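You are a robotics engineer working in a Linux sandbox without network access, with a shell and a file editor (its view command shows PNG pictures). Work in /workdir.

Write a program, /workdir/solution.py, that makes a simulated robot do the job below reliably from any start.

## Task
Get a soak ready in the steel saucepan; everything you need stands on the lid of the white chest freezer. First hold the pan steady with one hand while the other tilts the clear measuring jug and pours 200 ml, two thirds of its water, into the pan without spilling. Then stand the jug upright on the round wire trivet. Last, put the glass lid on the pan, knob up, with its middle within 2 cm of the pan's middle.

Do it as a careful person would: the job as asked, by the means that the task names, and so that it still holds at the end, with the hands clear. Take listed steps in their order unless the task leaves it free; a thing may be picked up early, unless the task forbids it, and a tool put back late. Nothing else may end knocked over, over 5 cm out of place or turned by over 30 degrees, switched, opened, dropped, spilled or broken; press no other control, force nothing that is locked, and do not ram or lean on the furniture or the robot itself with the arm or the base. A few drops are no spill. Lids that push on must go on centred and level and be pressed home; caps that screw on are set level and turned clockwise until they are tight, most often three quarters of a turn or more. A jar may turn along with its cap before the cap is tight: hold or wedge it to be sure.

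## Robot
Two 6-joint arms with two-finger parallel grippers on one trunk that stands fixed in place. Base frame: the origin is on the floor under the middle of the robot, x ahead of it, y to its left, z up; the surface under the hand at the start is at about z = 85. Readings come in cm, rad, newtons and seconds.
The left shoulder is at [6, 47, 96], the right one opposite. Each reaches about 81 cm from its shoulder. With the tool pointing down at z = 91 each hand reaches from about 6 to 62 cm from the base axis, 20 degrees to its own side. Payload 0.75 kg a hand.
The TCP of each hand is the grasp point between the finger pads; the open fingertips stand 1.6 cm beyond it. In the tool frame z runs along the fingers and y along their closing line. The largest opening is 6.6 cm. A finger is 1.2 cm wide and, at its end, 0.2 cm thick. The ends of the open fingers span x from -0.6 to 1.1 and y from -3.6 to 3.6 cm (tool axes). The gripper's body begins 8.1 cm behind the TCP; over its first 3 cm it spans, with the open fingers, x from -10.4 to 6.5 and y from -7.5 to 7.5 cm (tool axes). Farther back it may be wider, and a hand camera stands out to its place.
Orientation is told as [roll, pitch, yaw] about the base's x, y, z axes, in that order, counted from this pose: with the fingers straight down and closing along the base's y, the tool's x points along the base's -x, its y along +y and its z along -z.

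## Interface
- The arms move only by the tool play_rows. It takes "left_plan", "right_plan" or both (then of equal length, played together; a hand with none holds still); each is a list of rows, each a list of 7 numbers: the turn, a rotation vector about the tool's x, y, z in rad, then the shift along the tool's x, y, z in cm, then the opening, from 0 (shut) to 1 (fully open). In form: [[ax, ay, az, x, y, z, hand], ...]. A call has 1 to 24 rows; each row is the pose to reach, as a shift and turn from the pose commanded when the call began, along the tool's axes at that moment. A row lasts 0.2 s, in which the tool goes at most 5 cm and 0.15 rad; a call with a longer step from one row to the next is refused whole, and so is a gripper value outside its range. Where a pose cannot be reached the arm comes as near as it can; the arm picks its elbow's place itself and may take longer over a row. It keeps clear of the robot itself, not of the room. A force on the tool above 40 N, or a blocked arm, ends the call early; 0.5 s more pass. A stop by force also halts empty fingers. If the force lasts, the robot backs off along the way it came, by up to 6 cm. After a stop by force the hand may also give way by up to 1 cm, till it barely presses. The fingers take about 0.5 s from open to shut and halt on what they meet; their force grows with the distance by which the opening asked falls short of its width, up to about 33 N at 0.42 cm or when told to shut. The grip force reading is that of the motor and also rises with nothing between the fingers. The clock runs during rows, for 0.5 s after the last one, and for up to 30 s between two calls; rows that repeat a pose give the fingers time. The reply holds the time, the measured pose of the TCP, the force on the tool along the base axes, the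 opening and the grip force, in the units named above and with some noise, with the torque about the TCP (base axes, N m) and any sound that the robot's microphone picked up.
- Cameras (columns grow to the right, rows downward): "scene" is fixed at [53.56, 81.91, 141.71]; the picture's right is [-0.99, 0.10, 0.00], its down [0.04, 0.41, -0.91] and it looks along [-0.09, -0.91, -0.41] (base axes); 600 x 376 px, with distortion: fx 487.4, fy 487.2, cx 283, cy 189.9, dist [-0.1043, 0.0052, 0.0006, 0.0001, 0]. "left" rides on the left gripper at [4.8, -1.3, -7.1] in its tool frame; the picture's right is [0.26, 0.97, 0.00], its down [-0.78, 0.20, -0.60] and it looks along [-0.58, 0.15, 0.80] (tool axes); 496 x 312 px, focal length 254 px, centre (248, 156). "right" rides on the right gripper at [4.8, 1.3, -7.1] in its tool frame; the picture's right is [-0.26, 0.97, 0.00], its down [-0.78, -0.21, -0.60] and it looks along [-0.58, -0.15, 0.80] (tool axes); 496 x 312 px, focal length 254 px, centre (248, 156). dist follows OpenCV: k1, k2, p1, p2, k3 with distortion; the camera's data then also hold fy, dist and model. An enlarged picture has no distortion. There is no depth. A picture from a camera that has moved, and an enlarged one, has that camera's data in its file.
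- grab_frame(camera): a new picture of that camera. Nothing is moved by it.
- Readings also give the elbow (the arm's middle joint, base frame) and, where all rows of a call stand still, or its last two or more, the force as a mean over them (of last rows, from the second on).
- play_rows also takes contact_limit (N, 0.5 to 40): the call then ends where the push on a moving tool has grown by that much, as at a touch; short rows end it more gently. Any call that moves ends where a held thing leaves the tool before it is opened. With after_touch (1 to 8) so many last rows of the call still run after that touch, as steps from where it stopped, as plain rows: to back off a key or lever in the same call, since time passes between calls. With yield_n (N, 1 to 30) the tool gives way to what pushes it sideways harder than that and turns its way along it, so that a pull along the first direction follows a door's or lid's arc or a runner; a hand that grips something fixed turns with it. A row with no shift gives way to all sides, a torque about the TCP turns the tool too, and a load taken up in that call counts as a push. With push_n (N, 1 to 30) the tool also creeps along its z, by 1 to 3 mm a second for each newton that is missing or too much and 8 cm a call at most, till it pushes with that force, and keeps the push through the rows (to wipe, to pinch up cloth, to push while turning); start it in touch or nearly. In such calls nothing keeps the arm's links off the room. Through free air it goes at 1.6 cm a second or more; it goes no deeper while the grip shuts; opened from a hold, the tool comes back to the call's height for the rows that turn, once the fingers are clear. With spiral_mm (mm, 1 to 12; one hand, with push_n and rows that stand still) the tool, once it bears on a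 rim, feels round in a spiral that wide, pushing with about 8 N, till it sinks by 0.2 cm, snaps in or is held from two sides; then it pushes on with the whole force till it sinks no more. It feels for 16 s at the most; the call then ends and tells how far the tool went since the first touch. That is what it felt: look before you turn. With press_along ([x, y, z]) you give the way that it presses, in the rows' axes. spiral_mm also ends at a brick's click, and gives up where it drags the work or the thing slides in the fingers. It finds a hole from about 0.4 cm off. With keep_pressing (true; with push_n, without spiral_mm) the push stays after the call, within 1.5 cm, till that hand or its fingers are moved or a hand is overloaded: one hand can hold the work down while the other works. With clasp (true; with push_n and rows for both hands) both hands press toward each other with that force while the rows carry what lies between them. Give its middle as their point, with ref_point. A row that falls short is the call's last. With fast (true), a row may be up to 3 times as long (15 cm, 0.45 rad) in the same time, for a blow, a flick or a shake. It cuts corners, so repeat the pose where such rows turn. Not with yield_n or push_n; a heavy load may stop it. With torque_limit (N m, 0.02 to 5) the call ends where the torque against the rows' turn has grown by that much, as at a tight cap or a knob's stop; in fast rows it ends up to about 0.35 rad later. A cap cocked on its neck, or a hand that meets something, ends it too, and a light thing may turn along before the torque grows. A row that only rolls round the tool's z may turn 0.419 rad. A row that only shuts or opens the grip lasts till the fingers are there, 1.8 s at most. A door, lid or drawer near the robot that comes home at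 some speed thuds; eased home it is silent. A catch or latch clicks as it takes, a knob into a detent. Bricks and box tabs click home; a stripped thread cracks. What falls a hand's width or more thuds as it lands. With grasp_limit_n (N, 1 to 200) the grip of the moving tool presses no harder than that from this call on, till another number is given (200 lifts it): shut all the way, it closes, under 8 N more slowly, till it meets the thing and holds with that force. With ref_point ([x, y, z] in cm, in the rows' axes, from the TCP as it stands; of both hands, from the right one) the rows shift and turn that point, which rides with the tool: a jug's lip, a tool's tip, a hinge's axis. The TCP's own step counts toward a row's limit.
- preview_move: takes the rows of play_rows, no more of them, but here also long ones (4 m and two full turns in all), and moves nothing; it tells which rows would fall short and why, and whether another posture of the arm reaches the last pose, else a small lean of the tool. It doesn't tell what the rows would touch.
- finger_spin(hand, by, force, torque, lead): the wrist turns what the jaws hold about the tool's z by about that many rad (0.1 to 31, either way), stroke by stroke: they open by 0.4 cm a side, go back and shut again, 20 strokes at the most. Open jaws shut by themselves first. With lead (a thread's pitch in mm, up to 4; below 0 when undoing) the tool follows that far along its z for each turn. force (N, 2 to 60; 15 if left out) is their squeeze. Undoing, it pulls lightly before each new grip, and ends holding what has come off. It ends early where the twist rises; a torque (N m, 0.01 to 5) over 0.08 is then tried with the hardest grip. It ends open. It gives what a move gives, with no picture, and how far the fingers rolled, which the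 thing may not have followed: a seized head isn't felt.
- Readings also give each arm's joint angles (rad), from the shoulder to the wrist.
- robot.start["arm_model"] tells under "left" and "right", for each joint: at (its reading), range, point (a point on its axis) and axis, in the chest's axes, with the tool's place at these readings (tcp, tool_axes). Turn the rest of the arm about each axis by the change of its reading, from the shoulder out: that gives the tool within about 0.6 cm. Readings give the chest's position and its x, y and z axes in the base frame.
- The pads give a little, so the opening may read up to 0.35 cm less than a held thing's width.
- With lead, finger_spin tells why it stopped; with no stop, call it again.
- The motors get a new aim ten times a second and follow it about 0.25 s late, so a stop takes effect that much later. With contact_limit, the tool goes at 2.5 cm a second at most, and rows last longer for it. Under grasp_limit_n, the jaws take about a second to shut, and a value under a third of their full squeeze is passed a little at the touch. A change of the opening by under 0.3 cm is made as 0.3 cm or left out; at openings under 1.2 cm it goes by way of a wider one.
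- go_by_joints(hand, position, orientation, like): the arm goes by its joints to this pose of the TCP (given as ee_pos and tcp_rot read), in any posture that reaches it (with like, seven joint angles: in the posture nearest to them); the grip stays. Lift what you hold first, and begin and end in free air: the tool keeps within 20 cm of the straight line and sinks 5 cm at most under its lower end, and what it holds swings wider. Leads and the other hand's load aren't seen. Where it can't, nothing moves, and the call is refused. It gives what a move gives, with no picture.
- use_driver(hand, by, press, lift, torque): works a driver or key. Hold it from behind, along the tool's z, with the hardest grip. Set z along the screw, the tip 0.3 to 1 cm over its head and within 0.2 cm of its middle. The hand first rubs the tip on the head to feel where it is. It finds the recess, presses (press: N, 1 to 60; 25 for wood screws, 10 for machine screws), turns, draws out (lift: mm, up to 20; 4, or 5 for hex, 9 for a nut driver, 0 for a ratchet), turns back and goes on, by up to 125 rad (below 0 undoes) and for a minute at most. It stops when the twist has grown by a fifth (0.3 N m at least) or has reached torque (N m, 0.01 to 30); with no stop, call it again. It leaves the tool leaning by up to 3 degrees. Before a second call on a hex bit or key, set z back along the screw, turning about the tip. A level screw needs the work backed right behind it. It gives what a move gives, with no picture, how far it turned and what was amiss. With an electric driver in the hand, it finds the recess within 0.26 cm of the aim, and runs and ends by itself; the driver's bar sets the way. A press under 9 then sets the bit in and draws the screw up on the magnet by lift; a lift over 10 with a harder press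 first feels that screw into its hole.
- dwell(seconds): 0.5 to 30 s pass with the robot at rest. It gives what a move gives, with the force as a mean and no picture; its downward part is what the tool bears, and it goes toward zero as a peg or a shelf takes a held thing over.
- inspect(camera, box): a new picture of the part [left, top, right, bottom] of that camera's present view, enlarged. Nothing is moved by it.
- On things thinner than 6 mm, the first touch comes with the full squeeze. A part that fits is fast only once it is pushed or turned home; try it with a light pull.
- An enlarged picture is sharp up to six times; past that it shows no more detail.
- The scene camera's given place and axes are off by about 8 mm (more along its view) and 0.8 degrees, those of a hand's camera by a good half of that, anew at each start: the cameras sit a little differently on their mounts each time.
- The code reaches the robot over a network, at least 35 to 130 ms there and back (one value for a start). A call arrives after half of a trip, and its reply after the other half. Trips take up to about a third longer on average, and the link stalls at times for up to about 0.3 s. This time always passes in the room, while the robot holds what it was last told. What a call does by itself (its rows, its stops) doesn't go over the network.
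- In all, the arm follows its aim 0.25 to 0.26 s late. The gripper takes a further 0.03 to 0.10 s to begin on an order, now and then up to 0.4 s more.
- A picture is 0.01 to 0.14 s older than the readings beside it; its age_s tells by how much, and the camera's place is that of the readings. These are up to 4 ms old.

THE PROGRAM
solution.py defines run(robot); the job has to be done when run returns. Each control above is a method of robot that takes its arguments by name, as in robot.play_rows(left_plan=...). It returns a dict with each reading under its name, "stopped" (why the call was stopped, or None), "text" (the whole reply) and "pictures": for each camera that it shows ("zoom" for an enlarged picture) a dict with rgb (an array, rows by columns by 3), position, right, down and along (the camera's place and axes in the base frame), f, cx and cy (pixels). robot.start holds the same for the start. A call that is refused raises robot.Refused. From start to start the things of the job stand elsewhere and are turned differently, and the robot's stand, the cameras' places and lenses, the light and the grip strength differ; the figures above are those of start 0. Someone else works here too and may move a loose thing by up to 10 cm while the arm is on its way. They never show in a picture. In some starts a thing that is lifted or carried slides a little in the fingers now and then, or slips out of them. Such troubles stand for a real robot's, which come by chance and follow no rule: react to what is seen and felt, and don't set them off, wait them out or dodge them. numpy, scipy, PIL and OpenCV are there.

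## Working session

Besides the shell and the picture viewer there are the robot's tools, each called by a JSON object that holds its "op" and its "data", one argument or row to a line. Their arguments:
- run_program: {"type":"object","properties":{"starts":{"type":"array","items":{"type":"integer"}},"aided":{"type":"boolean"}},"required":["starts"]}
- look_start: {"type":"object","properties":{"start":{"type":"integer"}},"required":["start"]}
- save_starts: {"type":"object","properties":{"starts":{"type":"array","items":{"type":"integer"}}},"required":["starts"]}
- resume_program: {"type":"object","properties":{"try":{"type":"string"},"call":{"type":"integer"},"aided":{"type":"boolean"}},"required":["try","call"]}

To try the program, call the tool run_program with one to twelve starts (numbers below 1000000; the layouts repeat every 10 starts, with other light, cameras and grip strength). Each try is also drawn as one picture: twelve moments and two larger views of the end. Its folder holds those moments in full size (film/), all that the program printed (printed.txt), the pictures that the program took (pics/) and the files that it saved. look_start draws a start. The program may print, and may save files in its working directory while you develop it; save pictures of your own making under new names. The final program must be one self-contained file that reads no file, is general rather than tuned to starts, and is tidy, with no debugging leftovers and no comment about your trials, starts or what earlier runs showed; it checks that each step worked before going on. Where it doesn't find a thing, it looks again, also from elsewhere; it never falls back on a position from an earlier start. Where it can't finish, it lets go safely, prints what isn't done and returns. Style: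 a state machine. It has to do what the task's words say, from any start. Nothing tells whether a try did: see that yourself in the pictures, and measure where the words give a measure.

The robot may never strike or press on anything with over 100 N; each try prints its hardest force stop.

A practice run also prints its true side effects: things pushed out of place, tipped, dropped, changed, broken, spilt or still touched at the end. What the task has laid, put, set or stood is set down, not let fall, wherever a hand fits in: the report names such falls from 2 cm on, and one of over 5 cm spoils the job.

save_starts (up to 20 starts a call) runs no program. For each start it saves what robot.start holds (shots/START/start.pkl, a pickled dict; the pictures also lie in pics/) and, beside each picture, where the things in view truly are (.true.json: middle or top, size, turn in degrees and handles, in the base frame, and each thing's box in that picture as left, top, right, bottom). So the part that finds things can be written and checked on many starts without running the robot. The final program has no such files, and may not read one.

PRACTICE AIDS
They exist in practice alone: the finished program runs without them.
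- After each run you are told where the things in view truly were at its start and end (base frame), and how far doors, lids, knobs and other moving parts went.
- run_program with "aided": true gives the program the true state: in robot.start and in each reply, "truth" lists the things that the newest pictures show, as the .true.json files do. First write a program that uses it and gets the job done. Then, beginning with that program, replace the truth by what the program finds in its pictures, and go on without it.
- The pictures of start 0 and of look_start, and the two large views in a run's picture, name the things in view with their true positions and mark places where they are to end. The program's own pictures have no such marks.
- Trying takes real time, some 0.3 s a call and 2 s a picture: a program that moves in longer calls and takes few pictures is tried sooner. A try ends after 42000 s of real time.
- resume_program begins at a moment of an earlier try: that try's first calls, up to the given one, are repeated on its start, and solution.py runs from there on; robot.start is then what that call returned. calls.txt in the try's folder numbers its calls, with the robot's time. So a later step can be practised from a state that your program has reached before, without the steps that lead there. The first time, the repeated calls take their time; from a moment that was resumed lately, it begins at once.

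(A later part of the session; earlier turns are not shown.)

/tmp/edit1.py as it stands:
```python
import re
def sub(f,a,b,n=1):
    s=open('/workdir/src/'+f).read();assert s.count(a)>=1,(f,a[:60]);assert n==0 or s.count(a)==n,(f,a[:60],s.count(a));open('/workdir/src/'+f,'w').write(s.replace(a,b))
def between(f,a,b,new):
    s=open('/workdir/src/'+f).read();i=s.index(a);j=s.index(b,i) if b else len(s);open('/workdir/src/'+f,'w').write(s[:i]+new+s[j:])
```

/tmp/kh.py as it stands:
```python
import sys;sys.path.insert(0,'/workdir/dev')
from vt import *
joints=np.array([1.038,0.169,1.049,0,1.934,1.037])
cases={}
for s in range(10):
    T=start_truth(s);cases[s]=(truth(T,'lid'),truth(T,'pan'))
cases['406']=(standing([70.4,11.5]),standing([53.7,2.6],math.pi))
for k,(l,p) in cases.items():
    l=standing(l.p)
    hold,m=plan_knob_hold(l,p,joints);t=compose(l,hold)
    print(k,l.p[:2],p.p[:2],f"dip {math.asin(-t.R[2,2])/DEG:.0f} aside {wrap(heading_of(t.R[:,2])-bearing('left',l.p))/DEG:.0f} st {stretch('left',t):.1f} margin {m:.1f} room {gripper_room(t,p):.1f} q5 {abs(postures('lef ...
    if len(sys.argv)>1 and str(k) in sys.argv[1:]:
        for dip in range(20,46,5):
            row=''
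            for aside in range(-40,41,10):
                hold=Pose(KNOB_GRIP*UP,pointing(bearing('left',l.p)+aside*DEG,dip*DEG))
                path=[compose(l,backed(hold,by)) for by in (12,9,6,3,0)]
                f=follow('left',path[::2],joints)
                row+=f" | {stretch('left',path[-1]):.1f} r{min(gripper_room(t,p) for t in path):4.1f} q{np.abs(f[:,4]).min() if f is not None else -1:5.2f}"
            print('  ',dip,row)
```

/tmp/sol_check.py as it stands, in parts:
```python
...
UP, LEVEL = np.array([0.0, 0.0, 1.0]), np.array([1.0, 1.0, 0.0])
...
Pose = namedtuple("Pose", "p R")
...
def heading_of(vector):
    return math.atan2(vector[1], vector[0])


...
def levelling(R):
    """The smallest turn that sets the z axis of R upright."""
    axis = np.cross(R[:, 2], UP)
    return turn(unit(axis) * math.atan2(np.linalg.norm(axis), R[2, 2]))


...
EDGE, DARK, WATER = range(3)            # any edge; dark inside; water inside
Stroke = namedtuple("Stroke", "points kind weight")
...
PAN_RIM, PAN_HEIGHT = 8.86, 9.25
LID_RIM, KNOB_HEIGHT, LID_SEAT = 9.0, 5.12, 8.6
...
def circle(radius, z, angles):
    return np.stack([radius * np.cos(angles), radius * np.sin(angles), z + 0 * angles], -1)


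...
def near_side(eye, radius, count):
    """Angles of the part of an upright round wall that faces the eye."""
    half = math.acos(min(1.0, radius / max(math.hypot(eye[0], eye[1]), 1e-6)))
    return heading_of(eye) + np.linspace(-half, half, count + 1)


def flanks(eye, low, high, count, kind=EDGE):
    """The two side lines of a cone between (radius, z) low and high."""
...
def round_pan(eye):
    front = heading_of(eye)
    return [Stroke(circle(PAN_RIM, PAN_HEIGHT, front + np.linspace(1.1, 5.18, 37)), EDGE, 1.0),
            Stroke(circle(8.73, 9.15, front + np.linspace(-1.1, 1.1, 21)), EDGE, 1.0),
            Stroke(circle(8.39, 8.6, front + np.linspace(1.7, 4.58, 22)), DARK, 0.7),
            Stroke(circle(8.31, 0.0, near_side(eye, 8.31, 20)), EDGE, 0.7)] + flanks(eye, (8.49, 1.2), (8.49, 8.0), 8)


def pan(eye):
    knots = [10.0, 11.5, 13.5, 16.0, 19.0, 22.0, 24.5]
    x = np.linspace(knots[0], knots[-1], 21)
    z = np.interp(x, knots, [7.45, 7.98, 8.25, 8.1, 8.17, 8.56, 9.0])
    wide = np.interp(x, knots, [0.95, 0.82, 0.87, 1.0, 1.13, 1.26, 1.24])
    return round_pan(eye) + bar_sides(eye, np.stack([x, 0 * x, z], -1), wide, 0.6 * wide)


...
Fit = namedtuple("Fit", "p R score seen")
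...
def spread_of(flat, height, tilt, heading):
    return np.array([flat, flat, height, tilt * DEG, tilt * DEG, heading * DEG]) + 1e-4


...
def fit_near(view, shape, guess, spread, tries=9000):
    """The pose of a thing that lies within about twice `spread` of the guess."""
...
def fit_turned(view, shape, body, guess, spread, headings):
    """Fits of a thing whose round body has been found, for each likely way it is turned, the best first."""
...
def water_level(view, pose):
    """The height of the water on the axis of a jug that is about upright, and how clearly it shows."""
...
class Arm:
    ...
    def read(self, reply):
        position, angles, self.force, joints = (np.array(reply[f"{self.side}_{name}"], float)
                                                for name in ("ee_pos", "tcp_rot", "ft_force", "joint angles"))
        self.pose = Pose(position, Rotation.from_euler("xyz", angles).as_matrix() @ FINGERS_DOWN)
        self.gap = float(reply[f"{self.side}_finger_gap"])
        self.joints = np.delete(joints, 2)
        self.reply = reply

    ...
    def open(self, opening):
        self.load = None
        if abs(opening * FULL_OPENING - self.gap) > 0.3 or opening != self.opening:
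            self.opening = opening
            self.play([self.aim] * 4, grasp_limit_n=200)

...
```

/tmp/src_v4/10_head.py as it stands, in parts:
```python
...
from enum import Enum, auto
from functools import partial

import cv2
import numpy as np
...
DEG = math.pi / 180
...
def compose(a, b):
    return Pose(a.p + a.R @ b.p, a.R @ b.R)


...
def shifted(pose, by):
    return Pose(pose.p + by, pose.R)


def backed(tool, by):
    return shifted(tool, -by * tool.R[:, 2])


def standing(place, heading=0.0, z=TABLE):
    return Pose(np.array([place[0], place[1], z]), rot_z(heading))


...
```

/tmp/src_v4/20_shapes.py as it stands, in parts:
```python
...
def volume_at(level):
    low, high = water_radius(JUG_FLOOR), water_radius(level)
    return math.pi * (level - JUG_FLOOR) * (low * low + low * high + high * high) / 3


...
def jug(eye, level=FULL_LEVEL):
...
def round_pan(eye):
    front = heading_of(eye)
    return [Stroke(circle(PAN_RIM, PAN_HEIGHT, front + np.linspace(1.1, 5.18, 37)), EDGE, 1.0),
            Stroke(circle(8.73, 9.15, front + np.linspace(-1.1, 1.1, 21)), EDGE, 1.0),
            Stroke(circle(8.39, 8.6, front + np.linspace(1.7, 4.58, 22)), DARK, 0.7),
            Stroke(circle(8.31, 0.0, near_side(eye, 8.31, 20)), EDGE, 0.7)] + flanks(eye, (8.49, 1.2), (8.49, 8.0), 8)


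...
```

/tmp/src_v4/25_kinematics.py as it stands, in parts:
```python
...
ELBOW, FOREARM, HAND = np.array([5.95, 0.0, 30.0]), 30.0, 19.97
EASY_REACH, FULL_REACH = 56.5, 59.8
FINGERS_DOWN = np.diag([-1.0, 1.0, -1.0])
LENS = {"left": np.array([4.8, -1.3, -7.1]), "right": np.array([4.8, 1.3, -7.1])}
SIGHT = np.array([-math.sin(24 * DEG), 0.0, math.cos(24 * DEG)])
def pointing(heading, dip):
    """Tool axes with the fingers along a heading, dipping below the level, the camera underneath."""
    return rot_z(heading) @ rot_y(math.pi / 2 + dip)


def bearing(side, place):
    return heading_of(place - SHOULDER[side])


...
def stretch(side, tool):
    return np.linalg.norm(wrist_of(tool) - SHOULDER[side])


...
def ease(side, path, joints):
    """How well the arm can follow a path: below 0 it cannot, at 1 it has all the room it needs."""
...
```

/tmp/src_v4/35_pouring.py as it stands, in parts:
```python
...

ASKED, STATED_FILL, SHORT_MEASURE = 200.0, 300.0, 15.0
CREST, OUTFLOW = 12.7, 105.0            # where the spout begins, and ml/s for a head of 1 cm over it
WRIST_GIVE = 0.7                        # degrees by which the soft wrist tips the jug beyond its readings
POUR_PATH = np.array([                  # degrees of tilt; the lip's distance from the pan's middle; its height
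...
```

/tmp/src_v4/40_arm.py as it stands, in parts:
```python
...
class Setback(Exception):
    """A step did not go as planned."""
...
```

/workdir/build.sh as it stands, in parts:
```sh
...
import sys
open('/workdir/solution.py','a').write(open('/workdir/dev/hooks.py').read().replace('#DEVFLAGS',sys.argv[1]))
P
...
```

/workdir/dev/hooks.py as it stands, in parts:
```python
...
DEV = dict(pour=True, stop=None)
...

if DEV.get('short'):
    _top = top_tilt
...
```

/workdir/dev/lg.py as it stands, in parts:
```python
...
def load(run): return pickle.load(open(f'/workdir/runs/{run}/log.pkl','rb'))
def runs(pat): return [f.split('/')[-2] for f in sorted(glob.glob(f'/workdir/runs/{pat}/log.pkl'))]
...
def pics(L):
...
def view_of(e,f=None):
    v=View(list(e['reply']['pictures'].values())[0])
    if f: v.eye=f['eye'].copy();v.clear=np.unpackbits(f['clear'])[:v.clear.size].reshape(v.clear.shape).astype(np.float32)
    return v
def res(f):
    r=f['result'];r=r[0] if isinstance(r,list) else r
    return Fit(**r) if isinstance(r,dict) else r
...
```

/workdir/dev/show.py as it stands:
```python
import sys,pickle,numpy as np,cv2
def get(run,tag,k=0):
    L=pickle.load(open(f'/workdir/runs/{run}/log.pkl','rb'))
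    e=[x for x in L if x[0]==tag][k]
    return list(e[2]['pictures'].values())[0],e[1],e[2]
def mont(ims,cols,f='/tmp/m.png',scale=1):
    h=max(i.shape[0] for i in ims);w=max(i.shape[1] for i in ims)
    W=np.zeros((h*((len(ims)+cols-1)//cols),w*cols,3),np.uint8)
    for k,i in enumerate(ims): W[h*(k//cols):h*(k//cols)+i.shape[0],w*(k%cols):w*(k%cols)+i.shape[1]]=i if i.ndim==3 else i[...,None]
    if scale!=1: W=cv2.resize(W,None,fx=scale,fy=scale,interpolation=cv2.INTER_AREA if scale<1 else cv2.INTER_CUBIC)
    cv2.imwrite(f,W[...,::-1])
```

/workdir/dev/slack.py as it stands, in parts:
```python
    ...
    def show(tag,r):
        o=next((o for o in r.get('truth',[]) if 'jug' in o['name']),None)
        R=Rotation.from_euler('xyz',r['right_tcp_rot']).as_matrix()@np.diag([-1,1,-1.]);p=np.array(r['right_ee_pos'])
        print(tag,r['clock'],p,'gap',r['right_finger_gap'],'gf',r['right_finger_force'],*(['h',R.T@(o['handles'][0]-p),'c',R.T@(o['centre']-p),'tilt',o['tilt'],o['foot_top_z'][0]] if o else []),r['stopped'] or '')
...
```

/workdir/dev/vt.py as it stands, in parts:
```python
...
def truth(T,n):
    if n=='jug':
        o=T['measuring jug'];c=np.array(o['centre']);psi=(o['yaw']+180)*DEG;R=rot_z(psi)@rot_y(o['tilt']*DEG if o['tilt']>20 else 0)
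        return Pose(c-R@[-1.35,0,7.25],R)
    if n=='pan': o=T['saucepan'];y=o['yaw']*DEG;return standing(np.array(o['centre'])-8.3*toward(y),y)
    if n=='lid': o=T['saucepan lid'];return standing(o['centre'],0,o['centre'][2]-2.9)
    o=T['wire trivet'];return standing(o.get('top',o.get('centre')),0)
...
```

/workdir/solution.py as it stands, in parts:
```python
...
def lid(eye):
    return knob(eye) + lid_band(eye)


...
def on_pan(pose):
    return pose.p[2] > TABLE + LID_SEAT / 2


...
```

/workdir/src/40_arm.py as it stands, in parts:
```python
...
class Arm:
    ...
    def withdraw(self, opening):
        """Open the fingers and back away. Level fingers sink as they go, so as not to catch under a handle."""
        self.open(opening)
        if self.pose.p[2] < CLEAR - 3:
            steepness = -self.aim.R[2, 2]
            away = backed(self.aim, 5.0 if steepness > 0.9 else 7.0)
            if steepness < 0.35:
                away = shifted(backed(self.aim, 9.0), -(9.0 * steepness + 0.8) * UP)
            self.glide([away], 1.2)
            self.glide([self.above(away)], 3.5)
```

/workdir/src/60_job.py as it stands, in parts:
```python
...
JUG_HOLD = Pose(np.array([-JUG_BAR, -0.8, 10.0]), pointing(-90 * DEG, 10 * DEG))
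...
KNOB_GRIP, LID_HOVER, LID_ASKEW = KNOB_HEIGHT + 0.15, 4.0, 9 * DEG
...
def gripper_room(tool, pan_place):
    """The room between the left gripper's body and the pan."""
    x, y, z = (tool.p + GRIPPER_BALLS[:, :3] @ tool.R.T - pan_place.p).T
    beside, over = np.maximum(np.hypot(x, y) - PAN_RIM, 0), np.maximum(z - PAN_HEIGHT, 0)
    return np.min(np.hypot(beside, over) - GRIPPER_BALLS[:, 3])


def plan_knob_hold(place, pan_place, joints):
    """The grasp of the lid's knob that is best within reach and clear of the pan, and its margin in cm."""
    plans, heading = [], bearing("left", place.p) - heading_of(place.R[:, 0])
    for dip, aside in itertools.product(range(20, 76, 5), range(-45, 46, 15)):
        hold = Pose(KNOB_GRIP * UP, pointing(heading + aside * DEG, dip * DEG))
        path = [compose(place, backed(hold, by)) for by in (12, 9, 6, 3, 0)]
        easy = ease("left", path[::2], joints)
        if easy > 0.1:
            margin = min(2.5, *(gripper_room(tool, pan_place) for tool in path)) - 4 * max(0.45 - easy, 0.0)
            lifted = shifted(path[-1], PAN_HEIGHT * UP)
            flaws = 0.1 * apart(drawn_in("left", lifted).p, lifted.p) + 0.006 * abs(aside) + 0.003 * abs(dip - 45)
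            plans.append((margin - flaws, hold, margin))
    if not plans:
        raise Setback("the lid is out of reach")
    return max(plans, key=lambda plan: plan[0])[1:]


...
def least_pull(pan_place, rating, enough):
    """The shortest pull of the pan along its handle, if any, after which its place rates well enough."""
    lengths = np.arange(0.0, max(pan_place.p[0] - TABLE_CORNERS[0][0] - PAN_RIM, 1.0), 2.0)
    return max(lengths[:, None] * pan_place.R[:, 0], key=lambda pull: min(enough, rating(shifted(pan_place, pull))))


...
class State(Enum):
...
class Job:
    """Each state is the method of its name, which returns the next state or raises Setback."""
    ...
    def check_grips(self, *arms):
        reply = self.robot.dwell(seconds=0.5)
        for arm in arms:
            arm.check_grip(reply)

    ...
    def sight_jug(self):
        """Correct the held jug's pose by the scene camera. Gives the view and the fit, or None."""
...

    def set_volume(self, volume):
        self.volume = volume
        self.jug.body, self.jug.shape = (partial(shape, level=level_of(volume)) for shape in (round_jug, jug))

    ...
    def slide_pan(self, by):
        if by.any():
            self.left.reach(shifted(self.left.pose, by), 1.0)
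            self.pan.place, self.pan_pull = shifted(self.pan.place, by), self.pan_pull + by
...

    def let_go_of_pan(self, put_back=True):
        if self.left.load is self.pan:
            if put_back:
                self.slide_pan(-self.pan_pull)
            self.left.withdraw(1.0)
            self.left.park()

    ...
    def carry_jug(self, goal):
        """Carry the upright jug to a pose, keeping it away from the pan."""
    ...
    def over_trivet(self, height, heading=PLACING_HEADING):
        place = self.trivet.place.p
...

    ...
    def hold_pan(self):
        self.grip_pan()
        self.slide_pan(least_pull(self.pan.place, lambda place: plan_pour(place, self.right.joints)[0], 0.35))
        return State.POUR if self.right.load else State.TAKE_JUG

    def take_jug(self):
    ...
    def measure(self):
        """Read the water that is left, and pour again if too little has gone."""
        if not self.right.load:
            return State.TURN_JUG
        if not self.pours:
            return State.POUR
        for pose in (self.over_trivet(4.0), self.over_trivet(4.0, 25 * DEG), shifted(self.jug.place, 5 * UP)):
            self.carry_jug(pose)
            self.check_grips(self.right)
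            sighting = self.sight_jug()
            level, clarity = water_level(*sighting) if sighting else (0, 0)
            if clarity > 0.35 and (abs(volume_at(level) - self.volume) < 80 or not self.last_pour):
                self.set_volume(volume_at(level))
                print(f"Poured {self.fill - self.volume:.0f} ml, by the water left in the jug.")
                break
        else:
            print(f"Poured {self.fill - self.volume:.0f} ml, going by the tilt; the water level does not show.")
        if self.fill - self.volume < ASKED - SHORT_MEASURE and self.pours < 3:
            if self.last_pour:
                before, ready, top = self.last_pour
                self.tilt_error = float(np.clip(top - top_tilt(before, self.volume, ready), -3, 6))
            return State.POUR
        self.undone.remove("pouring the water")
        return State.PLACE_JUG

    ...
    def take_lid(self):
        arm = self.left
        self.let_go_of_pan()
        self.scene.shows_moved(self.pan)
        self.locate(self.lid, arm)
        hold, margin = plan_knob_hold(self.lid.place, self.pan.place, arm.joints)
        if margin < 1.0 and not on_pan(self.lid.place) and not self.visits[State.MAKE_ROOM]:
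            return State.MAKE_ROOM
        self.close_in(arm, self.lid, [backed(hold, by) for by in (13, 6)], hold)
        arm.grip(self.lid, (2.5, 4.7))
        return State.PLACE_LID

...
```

View /tmp/m.png

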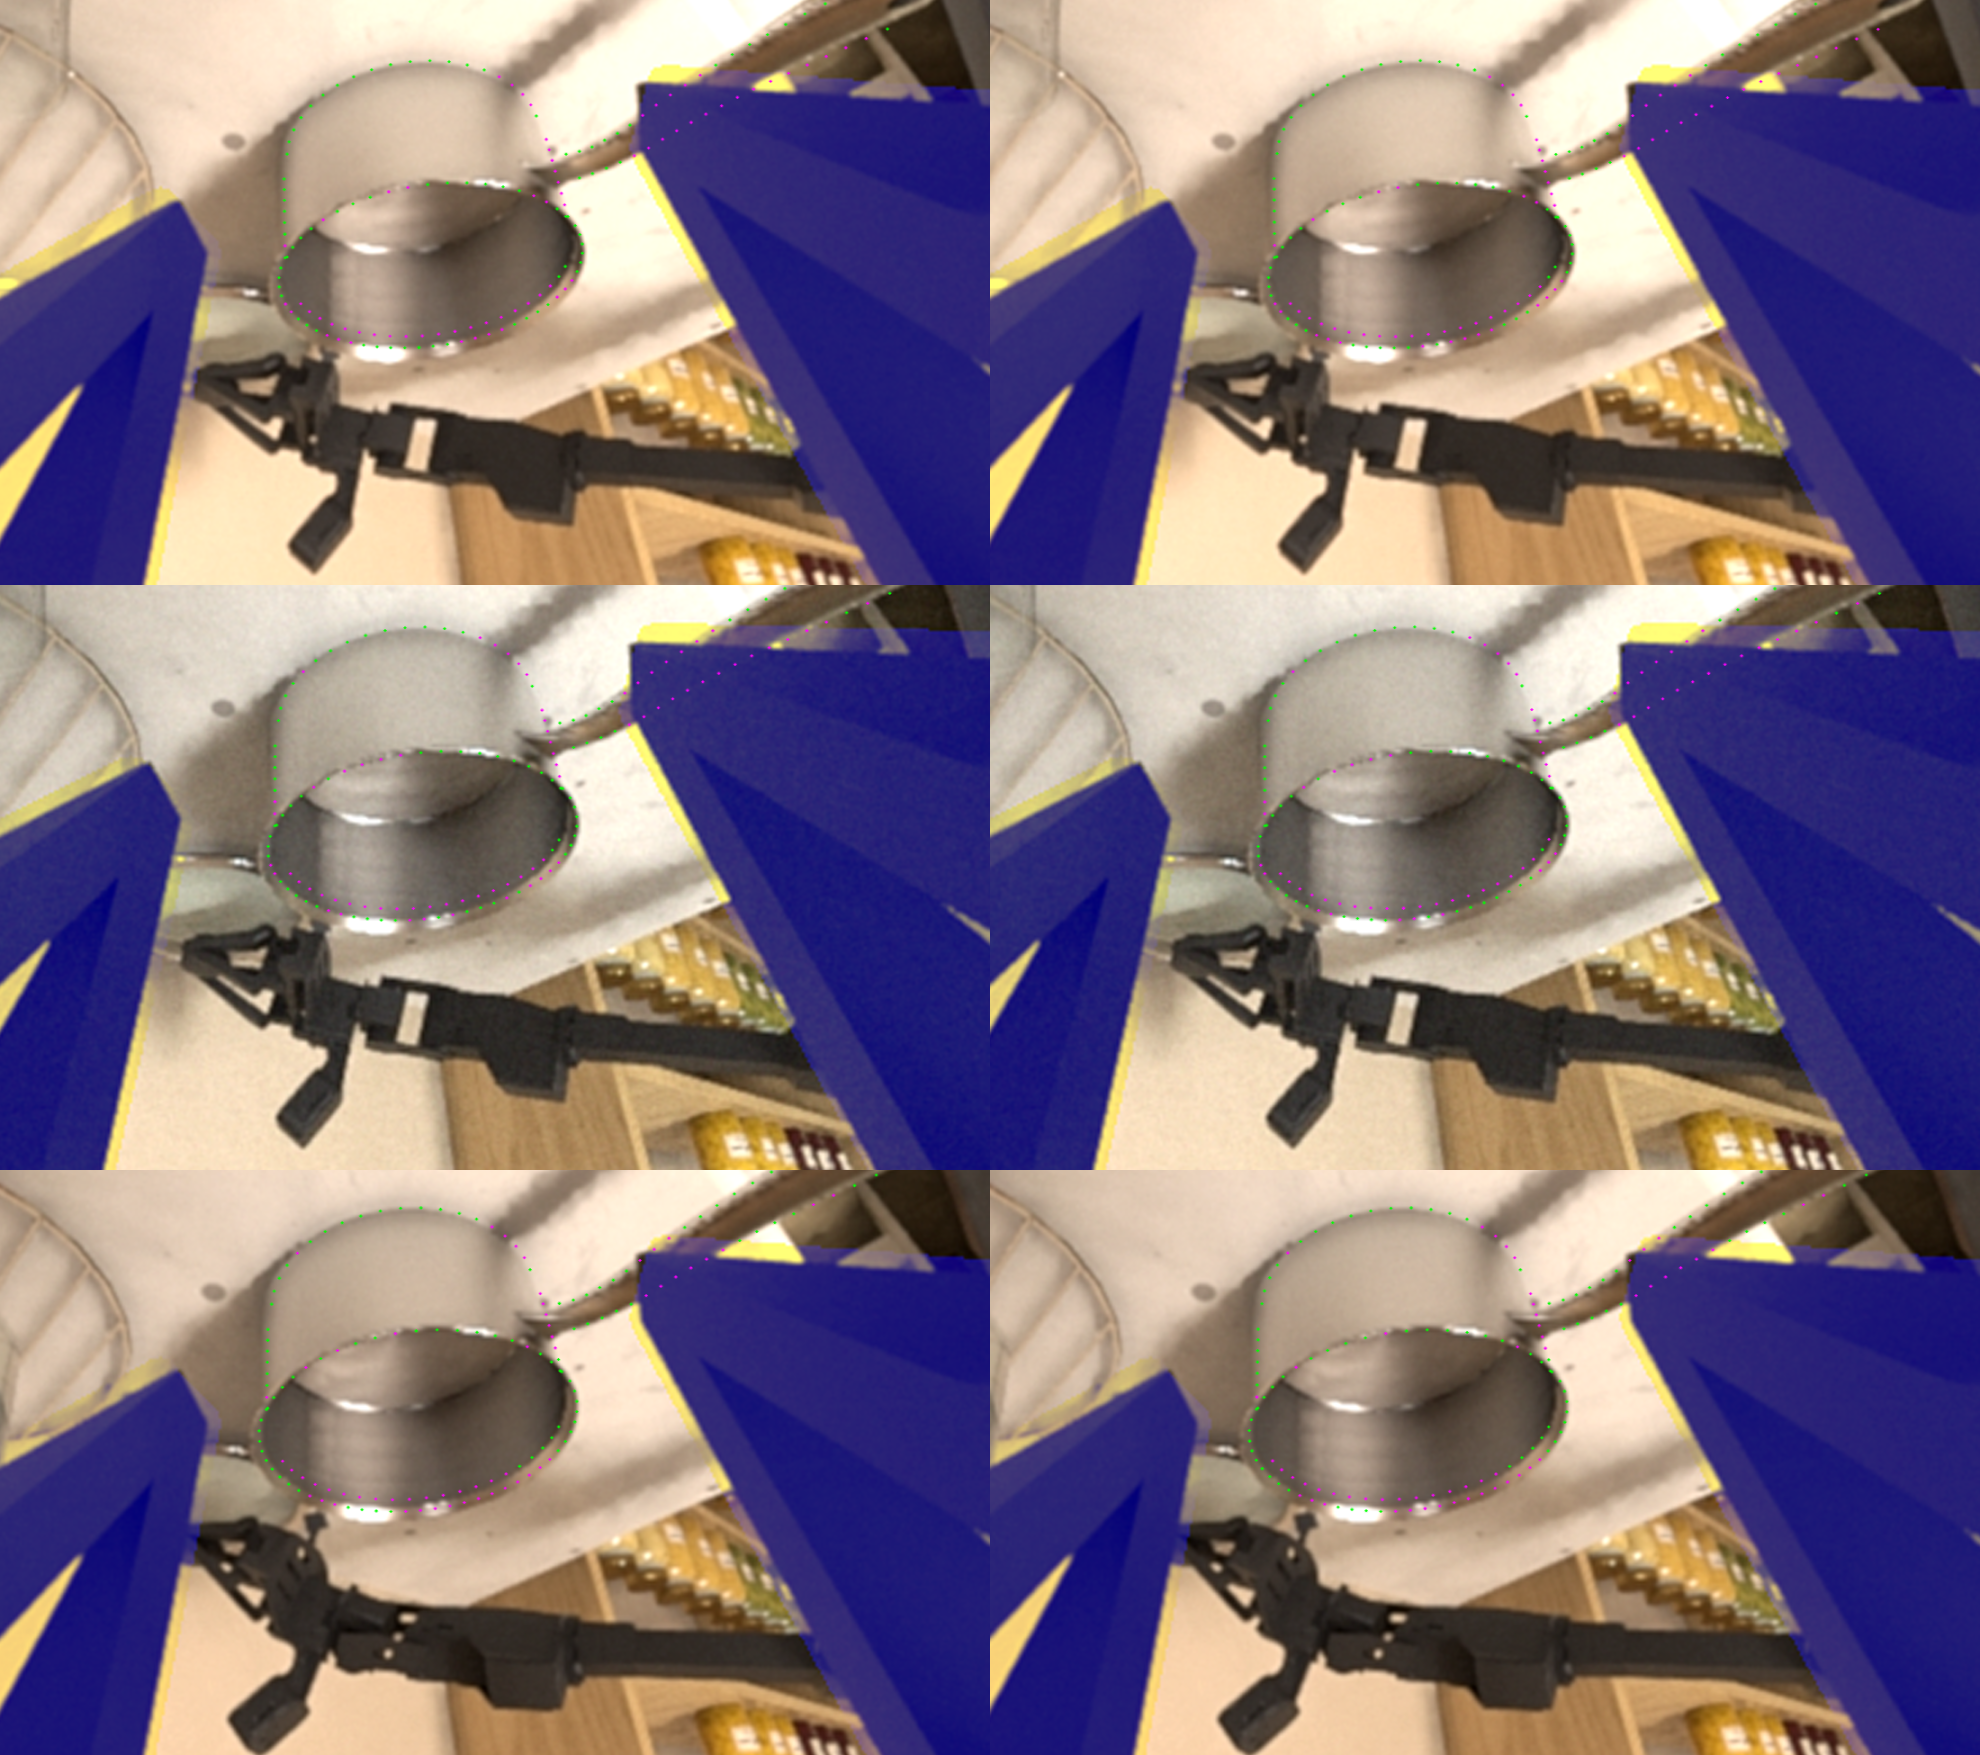

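```bash
cd /workdir; cat > /tmp/lw.py <<'E'
import sys;sys.path.insert(0,'/workdir/dev')
from lg import *
import vt
from multiprocessing import Pool
def mk(wd,span,wo):
    def rp(eye):
        front = heading_of(eye)
        return [Stroke(circle(PAN_RIM, PAN_HEIGHT, front + np.linspace(1.1, 5.18, 37)), EDGE, wo),
            Stroke(circle(8.73, 9.15, front + np.linspace(-1.1, 1.1, 21)), EDGE, 1.0),
            Stroke(circle(8.39, 8.6, front + np.linspace(span, 2*math.pi-span, 22)), DARK, wd),
            Stroke(circle(8.31, 0.0, near_side(eye, 8.31, 20)), EDGE, 0.7)] + flanks(eye, (8.49, 1.2), (8.49, 8.0), 8)
    return lambda eye: rp(eye)+pan(eye)[len(round_pan(eye)):]
V={'now':mk(.7,1.7,1),'1.2':mk(1.2,1.7,1),'1.6':mk(1.6,1.7,1),'1.2/.7':mk(1.2,1.7,.7)}
def one(run):
    first=None;last=None
    try:
      for e,fits in pics(load(run)):
        if e['state']!='PLACE_LID' or e['name']!='grab_frame' or not fits: continue
        if fits[-1]['shape']=='pan' and fits[-1]['fn']=='fit_near' and not last: first=(e,fits[-1])
        if fits[-1]['shape']=='lid_band' and first and (last is None or last[0]['n']>e['n']-6): last=(e,fits[-1])
    except Exception as x: return None
    if not last: return None
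    e,f=first;v=view_of(e,f);g=f['args'][0];g=Pose(g['p'],g['R'])
    e2,f2=last;r=res(f2);T=e2['truth']
    if 'saucepan' not in T: return None
    tr=truth(T,'lid').p-truth(T,'pan').p-LID_SEAT*UP
    out=[]
    for k,sh in V.items():
        s=fit_near(v,sh,g,spread_of(2.0,1.3,3,4),9000);lev=levelling(s.R)
        out.append(np.r_[tr-(lev@(r.p-s.p)-LID_SEAT*UP),s.score])
    return run,np.array(out)
if __name__=='__main__':
    R=[x for x in Pool(4).map(one,sum((runs(p) for p in sys.argv[1:]),[])) if x]
    for run,o in R: print(run[:3],run[-3:],' | '.join(str(a.round(1)[:3])+f'{a[3]:.2f}' for a in o))
    A=np.array([o for _,o in R]);print(list(V));print('median',np.median(A,0));print('sd',A.std(0))
E
nproc; time python3 /tmp/lw.py '027*' '025*' '02[0-3]*' '01[6-9]*'
```

```text
2
027 310 [ 0.5  0.9 -0.9]0.56 | [ 0.2  0.5 -0.2]0.56 | [ 0.2  0.4 -0.2]0.57 | [ 0.2  0.4 -0.2]0.58
027 400 [ 0.5  0.9 -0.9]0.56 | [ 0.2  0.4 -0.2]0.59 | [ 0.2  0.4 -0.1]0.60 | [ 0.2  0.4 -0.1]0.61
027 404 [-0.   0.2  0.1]0.67 | [-0.   0.2  0.1]0.67 | [-0.   0.2  0.1]0.67 | [-0.   0.2  0.1]0.66
027 406 [0.  0.1 0. ]0.67 | [0.  0.1 0. ]0.67 | [0.  0.1 0. ]0.67 | [0.  0.1 0. ]0.67
025 310 [ 0.4  0.6 -0.6]0.56 | [ 0.1  0.3 -0.1]0.62 | [ 0.1  0.3 -0.1]0.62 | [ 0.1  0.3 -0.1]0.63
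025 311 [ 0.1  0.3 -0.1]0.67 | [ 0.1  0.3 -0.1]0.67 | [ 0.1  0.3 -0.1]0.67 | [ 0.1  0.3 -0.1]0.67
025 312 [ 0.1  0.3 -0.1]0.67 | [ 0.1  0.3 -0.1]0.67 | [ 0.1  0.3 -0.1]0.67 | [ 0.1  0.3 -0.1]0.66
025 313 [-0.2  0.2  0.1]0.67 | [-0.2  0.2  0.1]0.66 | [-0.2  0.2  0.1]0.65 | [-0.2  0.2  0.1]0.65
025 314 [-0.   0.6 -0.1]0.66 | [-0.   0.6 -0.1]0.66 | [-0.   0.6 -0.1]0.66 | [-0.   0.6 -0.1]0.65
025 315 [0.  0.1 0. ]0.70 | [0.  0.1 0. ]0.70 | [0.  0.1 0. ]0.70 | [0.  0.1 0. ]0.69
025 316 [ 0.1  0.3 -0. ]0.68 | [ 0.1  0.3 -0. ]0.68 | [ 0.1  0.3 -0. ]0.68 | [ 0.1  0.3 -0. ]0.67
025 317 [-0.1  0.2 -0. ]0.66 | [-0.1  0.2 -0. ]0.66 | [-0.1  0.2 -0. ]0.66 | [-0.1  0.2 -0. ]0.65
025 318 [0.7 1.  0.1]0.67 | [0.7 1.  0.1]0.67 | [0.7 1.  0.1]0.66 | [0.7 1.  0.1]0.67
025 319 [0.1 0.  0. ]0.66 | [0.1 0.  0. ]0.65 | [0.1 0.  0. ]0.65 | [0.1 0.  0. ]0.65
025 323 [ 0.   0.4 -0.1]0.68 | [ 0.   0.4 -0.1]0.67 | [ 0.   0.3 -0.1]0.67 | [ 0.   0.4 -0.1]0.67
025 327 [ 0.1  0.5 -0. ]0.63 | [ 0.1  0.5 -0. ]0.63 | [ 0.1  0.5 -0. ]0.63 | [ 0.1  0.5 -0. ]0.62
021 118 [-0.1  0.1  0.1]0.72 | [-0.1  0.1  0.1]0.71 | [-0.1  0.1  0.1]0.71 | [-0.1  0.1  0.1]0.71
021 120 [-0.1  0.   0. ]0.62 | [-0.1  0.   0.1]0.62 | [-0.1  0.   0.1]0.62 | [-0.1  0.   0.1]0.62
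021 121 [ 0.1 -0.1 -0.1]0.67 | [ 0.1 -0.1 -0.1]0.66 | [ 0.1 -0.1 -0. ]0.66 | [ 0.1 -0.1 -0.1]0.65
021 124 [-0.   0.1  0.1]0.49 | [-0.   0.1  0.1]0.50 | [-0.   0.1  0.1]0.50 | [-0.   0.1  0.1]0.48
021 126 [-0.4 -0.1  0. ]0.69 | [-0.4 -0.1  0. ]0.69 | [-0.4 -0.1  0. ]0.69 | [-0.4 -0.1  0. ]0.68
022 130 [ 0.1  0.3 -0.1]0.68 | [ 0.1  0.3 -0. ]0.67 | [ 0.1  0.3 -0. ]0.67 | [ 0.1  0.3 -0.1]0.66
022 134 [ 0.1  0.4 -0.1]0.63 | [ 0.1  0.3 -0.1]0.62 | [ 0.1  0.3 -0.1]0.62 | [ 0.1  0.4 -0.1]0.62
023 137 [-0.   0.3 -0. ]0.66 | [-0.   0.3 -0. ]0.66 | [-0.   0.3 -0. ]0.66 | [-0.   0.3 -0. ]0.65
['now', '1.2', '1.6', '1.2/.7']
median [[ 0.05  0.29 -0.01  0.67]
 [ 0.05  0.28 -0.01  0.66]
 [ 0.04  0.27 -0.    0.66]
 [ 0.05  0.27 -0.02  0.65]]
sd [[0.23 0.3  0.29 0.05]
 [0.19 0.23 0.09 0.05]
 [0.18 0.22 0.08 0.04]
 [0.18 0.22 0.08 0.05]]
real	0m10.180s
user	0m18.501s
sys	0m1.164s
```

```bash
cd /workdir; cat > /tmp/lw2.py <<'E'
exec(open('/tmp/lw.py').read().split("def one")[0])
new=mk(1.2,1.7,1)
def one(run):
    out=[]
    for e,fits in pics(load(run)):
        for f in fits:
            if f['shape']=='pan' and f['fn'] in('fit_near','fit_turned'):
                r=res(f)
                if r.score<0.4: continue
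                v=view_of(e,f);a=f['args']
                if f['fn']=='fit_near':
                    s=fit_near(v,new,Pose(a[0]['p'],a[0]['R']),*a[1:])
                else:
                    s=fit_turned(v,new,Fit(**a[0]),Pose(a[1]['p'],a[1]['R']),*a[2:])[0]
                out.append((e['kw'].get('camera'),e['state'],r.score,s.score,np.linalg.norm(r.p-s.p),run[-3:]))
    return out
if __name__=='__main__':
    R=sum(Pool(2).map(one,sum((runs(p) for p in sys.argv[1:]),[])),[])
    for k in sorted({x[:2] for x in R}):
        A=np.array([x[2:5] for x in R if x[:2]==k])
        print(k,len(A),'old',np.percentile(A[:,0],[0,10,50]),'new',np.percentile(A[:,1],[0,10,50]),'shift',np.percentile(A[:,2],[50,90,100]))
E
time python3 /tmp/lw2.py '025*' '02[1-3]*'
```

```text
multiprocessing.pool.RemoteTraceback: 
"""
Traceback (most recent call last):
  File "/tmp/lw2.py", line 14, in one
    s=fit_turned(v,new,Fit(**a[0]),Pose(a[1]['p'],a[1]['R']),*a[2:])[0]
      ~~~~~~~~~~^^^^^^^^^^^^^^^^^^^^^^^^^^^^^^^^^^^^^^^^^^^^^^^^^^^^
TypeError: fit_turned() missing 1 required positional argument: 'headings'
"""

The above exception was the direct cause of the following exception:

Traceback (most recent call last):
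  File "/tmp/lw2.py", line 18, in <module>
    R=sum(Pool(2).map(one,sum((runs(p) for p in sys.argv[1:]),[])),[])
          ~~~~~~~~~~~^^^^^^^^^^^^^^^^^^^^^^^^^^^^^^^^^^^^^^^^^^^^^
TypeError: fit_turned() missing 1 required positional argument: 'headings'

real	0m13.060s
user	0m23.559s
sys	0m1.279s
```

```bash
cd /workdir; sed -i "s/Pose(a\[1\]\['p'\],a\[1\]\['R'\]),\*a\[2:\])\[0\]/Pose(a[1]['p'],a[1]['R']),a[2],np.arange(108,253,4)*DEG)[0]/" /tmp/lw2.py; time python3 /tmp/lw2.py '025*' '02[1-3]*'
```

```text
('left', 'HOLD_PAN') 132 old [0.58 0.66 0.71] new [0.64 0.67 0.71] shift [0.01 0.22 1.46]
('left', 'MAKE_ROOM') 18 old [0.69 0.7  0.73] new [0.69 0.69 0.73] shift [0.01 0.02 0.25]
('left', 'RETURN_PAN') 12 old [0.5  0.5  0.58] new [0.47 0.48 0.53] shift [0.08 0.41 0.44]
('right', 'CHECK_LID') 32 old [0.51 0.53 0.56] new [0.5  0.52 0.55] shift [0.06 0.16 0.18]
('right', 'PLACE_LID') 48 old [0.49 0.58 0.67] new [0.5  0.59 0.66] shift [0.02 0.1  0.62]
('scene', 'CHECK_LID') 7 old [0.58 0.59 0.64] new [0.55 0.56 0.6 ] shift [0.05 0.08 0.08]
('scene', 'HOLD_PAN') 44 old [0.69 0.71 0.77] new [0.7  0.72 0.76] shift [0.01 0.01 0.04]
('scene', 'MAKE_ROOM') 6 old [0.77 0.8  0.83] new [0.77 0.79 0.83] shift [0.   0.01 0.01]
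('scene', 'PLACE_LID') 32 old [0.56 0.61 0.71] new [0.56 0.59 0.73] shift [0.01 0.03 0.1 ]
('scene', 'RETURN_PAN') 4 old [0.61 0.62 0.65] new [0.57 0.58 0.62] shift [0.05 0.06 0.06]
('scene', 'SURVEY') 21 old [0.67 0.7  0.79] new [0.69 0.71 0.78] shift [0.   0.01 0.01]
('scene', 'TAKE_LID') 26 old [0.7  0.72 0.78] new [0.68 0.73 0.78] shift [0.   0.01 0.01]
real	0m24.724s
user	0m45.269s
sys	0m2.102s
```

```bash
cd /workdir; cat > /tmp/e5.py <<'E'
exec(open('/tmp/edit1.py').read())
sub('20_shapes.py',"np.linspace(1.7, 4.58, 22)), DARK, 0.7)","np.linspace(1.7, 4.58, 22)), DARK, 1.2)")
sub('35_pouring.py',"WRIST_GIVE = 0.7 ","WRIST_GIVE = 0.4 ")
sub('35_pouring.py',"ASKED, STATED_FILL, SHORT_MEASURE = 200.0, 300.0, 15.0\n",
    "ASKED, STATED_FILL = 200.0, 300.0\nSHORT_MEASURE, SAME_MEASURE = 15.0, 12.0\n")
sub('40_arm.py','''"""Open the fingers and back away. Level fingers sink as they go, so as not to catch under a handle."""''',
    '''"""Open the fingers and back away. They sink as they leave the jug, so as not to catch under its handle."""''')
sub('40_arm.py',"if steepness < 0.35:",'if steepness < 0.35 and self.side == "right":')
between('60_job.py',"    for dip, aside in itertools.product(range(20, 76, 5)","    if not plans:\n        raise Setback(\"the lid is out","""    for dip, aside in itertools.product(range(20, 61, 5), range(-40, 41, 5)):
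        hold = Pose(KNOB_GRIP * UP, pointing(heading + aside * DEG, dip * DEG))
        path = [compose(place, backed(hold, by)) for by in (12, 9, 6, 3, 0)]
        easy = ease("left", path[::2], joints)
        if easy > 0.1:
            strain = max(stretch("left", path[-1]) - LIFTING_REACH, 0.0)
            margin = (min(2.5, *(gripper_room(tool, pan_place) for tool in path))
                      - 4 * max(0.45 - easy, 0.0) - 0.2 * strain ** 2)
            flaws = 0.1 * strain + 0.006 * abs(aside) + 0.003 * abs(dip - 45) + 0.06 * max(25 - dip, 0)
            plans.append((margin - flaws, hold, margin))
""")
sub('25_kinematics.py',"EASY_REACH, FULL_REACH = 56.5, 59.8\n",
    "EASY_REACH, FULL_REACH = 56.5, 59.8\nLIFTING_REACH = 55.5                    # with a straighter arm, the joints' friction reads as a hard push\n")
sub('60_job.py',"self.right.joints)[0], 0.35))","self.right.joints)[0], 0.5))")
sub('60_job.py',"""    def set_volume(self, volume):""",'''    def held_water(self, pose):
        """The water in the held jug once it is carried to a pose, or None if its level does not show."""
        self.carry_jug(pose)
        self.check_grips(self.right)
        sighting = self.sight_jug()
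        level, clarity = water_level(*sighting) if sighting else (0, 0)
        return volume_at(level) if clarity > 0.35 else None

    def gauge(self):
        """The water left in the jug, read against one background after another until two figures agree."""
        figures = [self.volume] if self.last_pour else []
        for pose in (self.over_trivet(4.0), self.over_trivet(8.0, 35 * DEG), self.over_trivet(5.5, 25 * DEG),
                     shifted(self.jug.place, 6 * UP)):
            water = self.held_water(pose)
            if water is not None:
                if any(abs(water - figure) < SAME_MEASURE for figure in figures):
                    return water
                figures.append(water)
        print("No two readings of the water agree.")
        return median_low(figures or [self.volume])

    def set_volume(self, volume):''')
between('60_job.py',"        for pose in (self.over_trivet(4.0), self.over_trivet(4.0, 25","        if self.fill - self.volume < ASKED","""        self.set_volume(self.gauge())
        print(f"Poured {self.fill - self.volume:.0f} ml.")
""")
sub('10_head.py',"from functools import partial\n","from functools import partial\nfrom statistics import median_low\n")
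E
python3 /tmp/e5.py && python3 /tmp/kh.py; python3 - <<'E'
import sys,time;sys.path.insert(0,'/workdir/dev')
from vt import *
joints=np.array([1.056,0.426,0.66,0.002,2.068,1.054])
for tp in ([63,-10],[63,-15],[63,-20],[70,-4],[68,-25],[55,-28]):
    pl=np.array([*tp,85.]);row=''
    for h,a in ((4,48),(8,35),(5.5,25),(3,48)):
        t=compose(standing(pl,bearing('right',pl)+a*DEG,86.5+h),JUG_HOLD)
        row+=f" | st {stretch('right',t):.1f} ease {ease('right',[t],joints):.2f}"
    print(tp,row)
t=time.process_time();plan_knob_hold(standing([70,14]),standing([47,12]),joints);print(time.process_time()-t)
E
```

```text
0 [72.1 14. ] [47.  12.2] dip 25 aside -15 st 56.7 margin 2.0 room 4.7 q5 0.34
1 [70.8 18.1] [47.  12.3] dip 35 aside -10 st 55.2 margin 2.5 room 4.5 q5 0.35
2 [71.9 20.4] [47.   7.2] dip 35 aside -10 st 55.3 margin 2.5 room 8.7 q5 0.35
3 [68.2 14.4] [47.   7.2] dip 40 aside -5 st 55.5 margin 2.5 room 2.9 q5 0.42
4 [67.9 15.4] [47.  12.2] dip 25 aside -35 st 55.7 margin 2.5 room 2.8 q5 0.74
5 [72.1 22.9] [47.  12.2] dip 40 aside 0 st 55.5 margin 2.5 room 7.6 q5 0.41
6 [70.4 11.5] [47.   2.2] dip 25 aside -15 st 56.3 margin 2.4 room 6.1 q5 0.34
7 [70.  26.1] [47.  12.3] dip 45 aside 0 st 53.9 margin 2.5 room 7.6 q5 0.46
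8 [69. 27.] [47.  12.2] dip 45 aside 0 st 52.7 margin 2.5 room 7.3 q5 0.42
9 [69.4 17.8] [47.   7.2] dip 40 aside 0 st 55.0 margin 2.5 room 5.2 q5 0.39
406 [70.4 11.5] [53.7  2.6] dip 20 aside -25 st 57.1 margin 2.0 room 2.5 q5 0.54
[63, -10]  | st 48.5 ease 1.00 | st 51.7 ease 1.00 | st 53.8 ease 1.00 | st 48.4 ease 1.00
[63, -15]  | st 46.0 ease 1.00 | st 49.3 ease 1.00 | st 51.3 ease 1.00 | st 45.8 ease 1.00
[63, -20]  | st 43.7 ease 1.00 | st 47.1 ease 1.00 | st 49.2 ease 1.00 | st 43.6 ease 1.00
[70, -4]  | st 57.5 ease 0.46 | st 60.5 ease -0.14 | st 62.6 ease -1.00 | st 57.4 ease 0.48
[68, -25]  | st 46.4 ease 1.00 | st 49.7 ease 1.00 | st 51.7 ease 1.00 | st 46.2 ease 1.00
[55, -28]  | st 33.6 ease 1.00 | st 37.3 ease 1.00 | st 39.4 ease 1.00 | st 33.4 ease 1.00
0.056466641999999956
```

```bash
cd /workdir; cat > /tmp/e6.py <<'E'
exec(open('/tmp/edit1.py').read())
sub('60_job.py',"range(20, 61, 5), range(-40, 41, 5)","range(20, 76, 5), range(-45, 46, 5)")
sub('60_job.py','''        self.carry_jug(pose)
        self.check_grips(self.right)
        sighting''','''        if ease("right", [compose(pose, JUG_HOLD)], self.right.joints) < 0.5:
            return None
        self.carry_jug(pose)
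        self.check_grips(self.right)
        sighting''')
sub('60_job.py',"once it is carried to a pose, or None if its level does not show.","once it is carried to a pose, or None if its level cannot be read there.")
sub('60_job.py',"                     shifted(self.jug.place, 6 * UP)):","                     shifted(self.jug.place, 7 * UP), shifted(self.jug.place, 4 * UP)):")
sub('60_job.py',"""        if margin < 1.0 and not on_pan(self.lid.place) and not self.visits[State.MAKE_ROOM]:
""","""        if margin < 1.0 and not (on_pan(self.lid.place) or self.visits[State.MAKE_ROOM]) and self.pull_for_lid().any():
""")
sub('60_job.py',"""        self.slide_pan(least_pull(self.pan.place,
                                  lambda place: plan_knob_hold(self.lid.place, place, self.left.joints)[1], 2.3))
""","""        self.slide_pan(self.pull_for_lid())
""")
sub('60_job.py',"""    def let_go_of_pan(self""","""    def pull_for_lid(self):
        return least_pull(self.pan.place, lambda place: plan_knob_hold(self.lid.place, place, self.left.joints)[1], 2.3)

    def let_go_of_pan(self""")
s=open('/workdir/dev/hooks.py').read()
s=s.replace("if DEV.get('short'):","""if DEV.get('gauge'):
    SAME_MEASURE = 0
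    _held = Job.held_water
    def held_hook(self, pose):
        w = _held(self, pose); print('water', w and round(w - self.fill), end='; '); return w
    Job.held_water = held_hook

if DEV.get('short'):""")
open('/workdir/dev/hooks.py','w').write(s)
E
python3 /tmp/e6.py && ./build.sh && awk 'length>120' solution.py; python3 dev/mock.py 2>&1 | tail -30; ./build.sh dev "DEV.update(pour=False,gauge=1)"
```

```text
1590 solution.py
Poured 196 ml.
The lid is 0.0 cm from the pan's middle and leans by 0 degrees.
The jug on the trivet holds 104 of its 300 ml.
Done.
4 t 119 vol 104 jug [0.  0.  1.5] lid [ 0.  -0.   8.6] worst [56.5   0.29  0.55] {}
Poured 196 ml.
The lid is 0.0 cm from the pan's middle and leans by 0 degrees.
The jug on the trivet holds 104 of its 300 ml.
Done.
5 t 194 vol 104 jug [-0.  -0.   1.5] lid [ 0.  -0.   8.6] worst [56.66  0.3   0.35] {'TURN_JUG': 4}
Poured 196 ml.
The lid is 0.0 cm from the pan's middle and leans by 0 degrees.
The jug on the trivet holds 104 of its 300 ml.
Done.
6 t 120 vol 104 jug [-0.   0.   1.5] lid [0.  0.  8.6] worst [56.5   0.27  0.33] {}
Poured 196 ml.
The lid is 0.0 cm from the pan's middle and leans by 0 degrees.
The jug on the trivet holds 104 of its 300 ml.
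Done.
7 t 140 vol 104 jug [ 0.  -0.   1.5] lid [ 0.  -0.   8.6] worst [56.55  0.3   0.45] {'TURN_JUG': 2}
Poured 196 ml.
The lid is 0.0 cm from the pan's middle and leans by 0 degrees.
The jug on the trivet holds 104 of its 300 ml.
Done.
8 t 161 vol 104 jug [-0.  -0.   1.5] lid [ 0.  -0.   8.6] worst [56.5   0.3   0.42] {'TURN_JUG': 3}
Poured 196 ml.
The lid is 0.0 cm from the pan's middle and leans by 0 degrees.
The jug on the trivet holds 104 of its 300 ml.
Done.
9 t 140 vol 104 jug [ 0.  -0.   1.5] lid [0.  0.  8.6] worst [56.5   0.3   0.34] {'TURN_JUG': 2}
1763 solution.py
```

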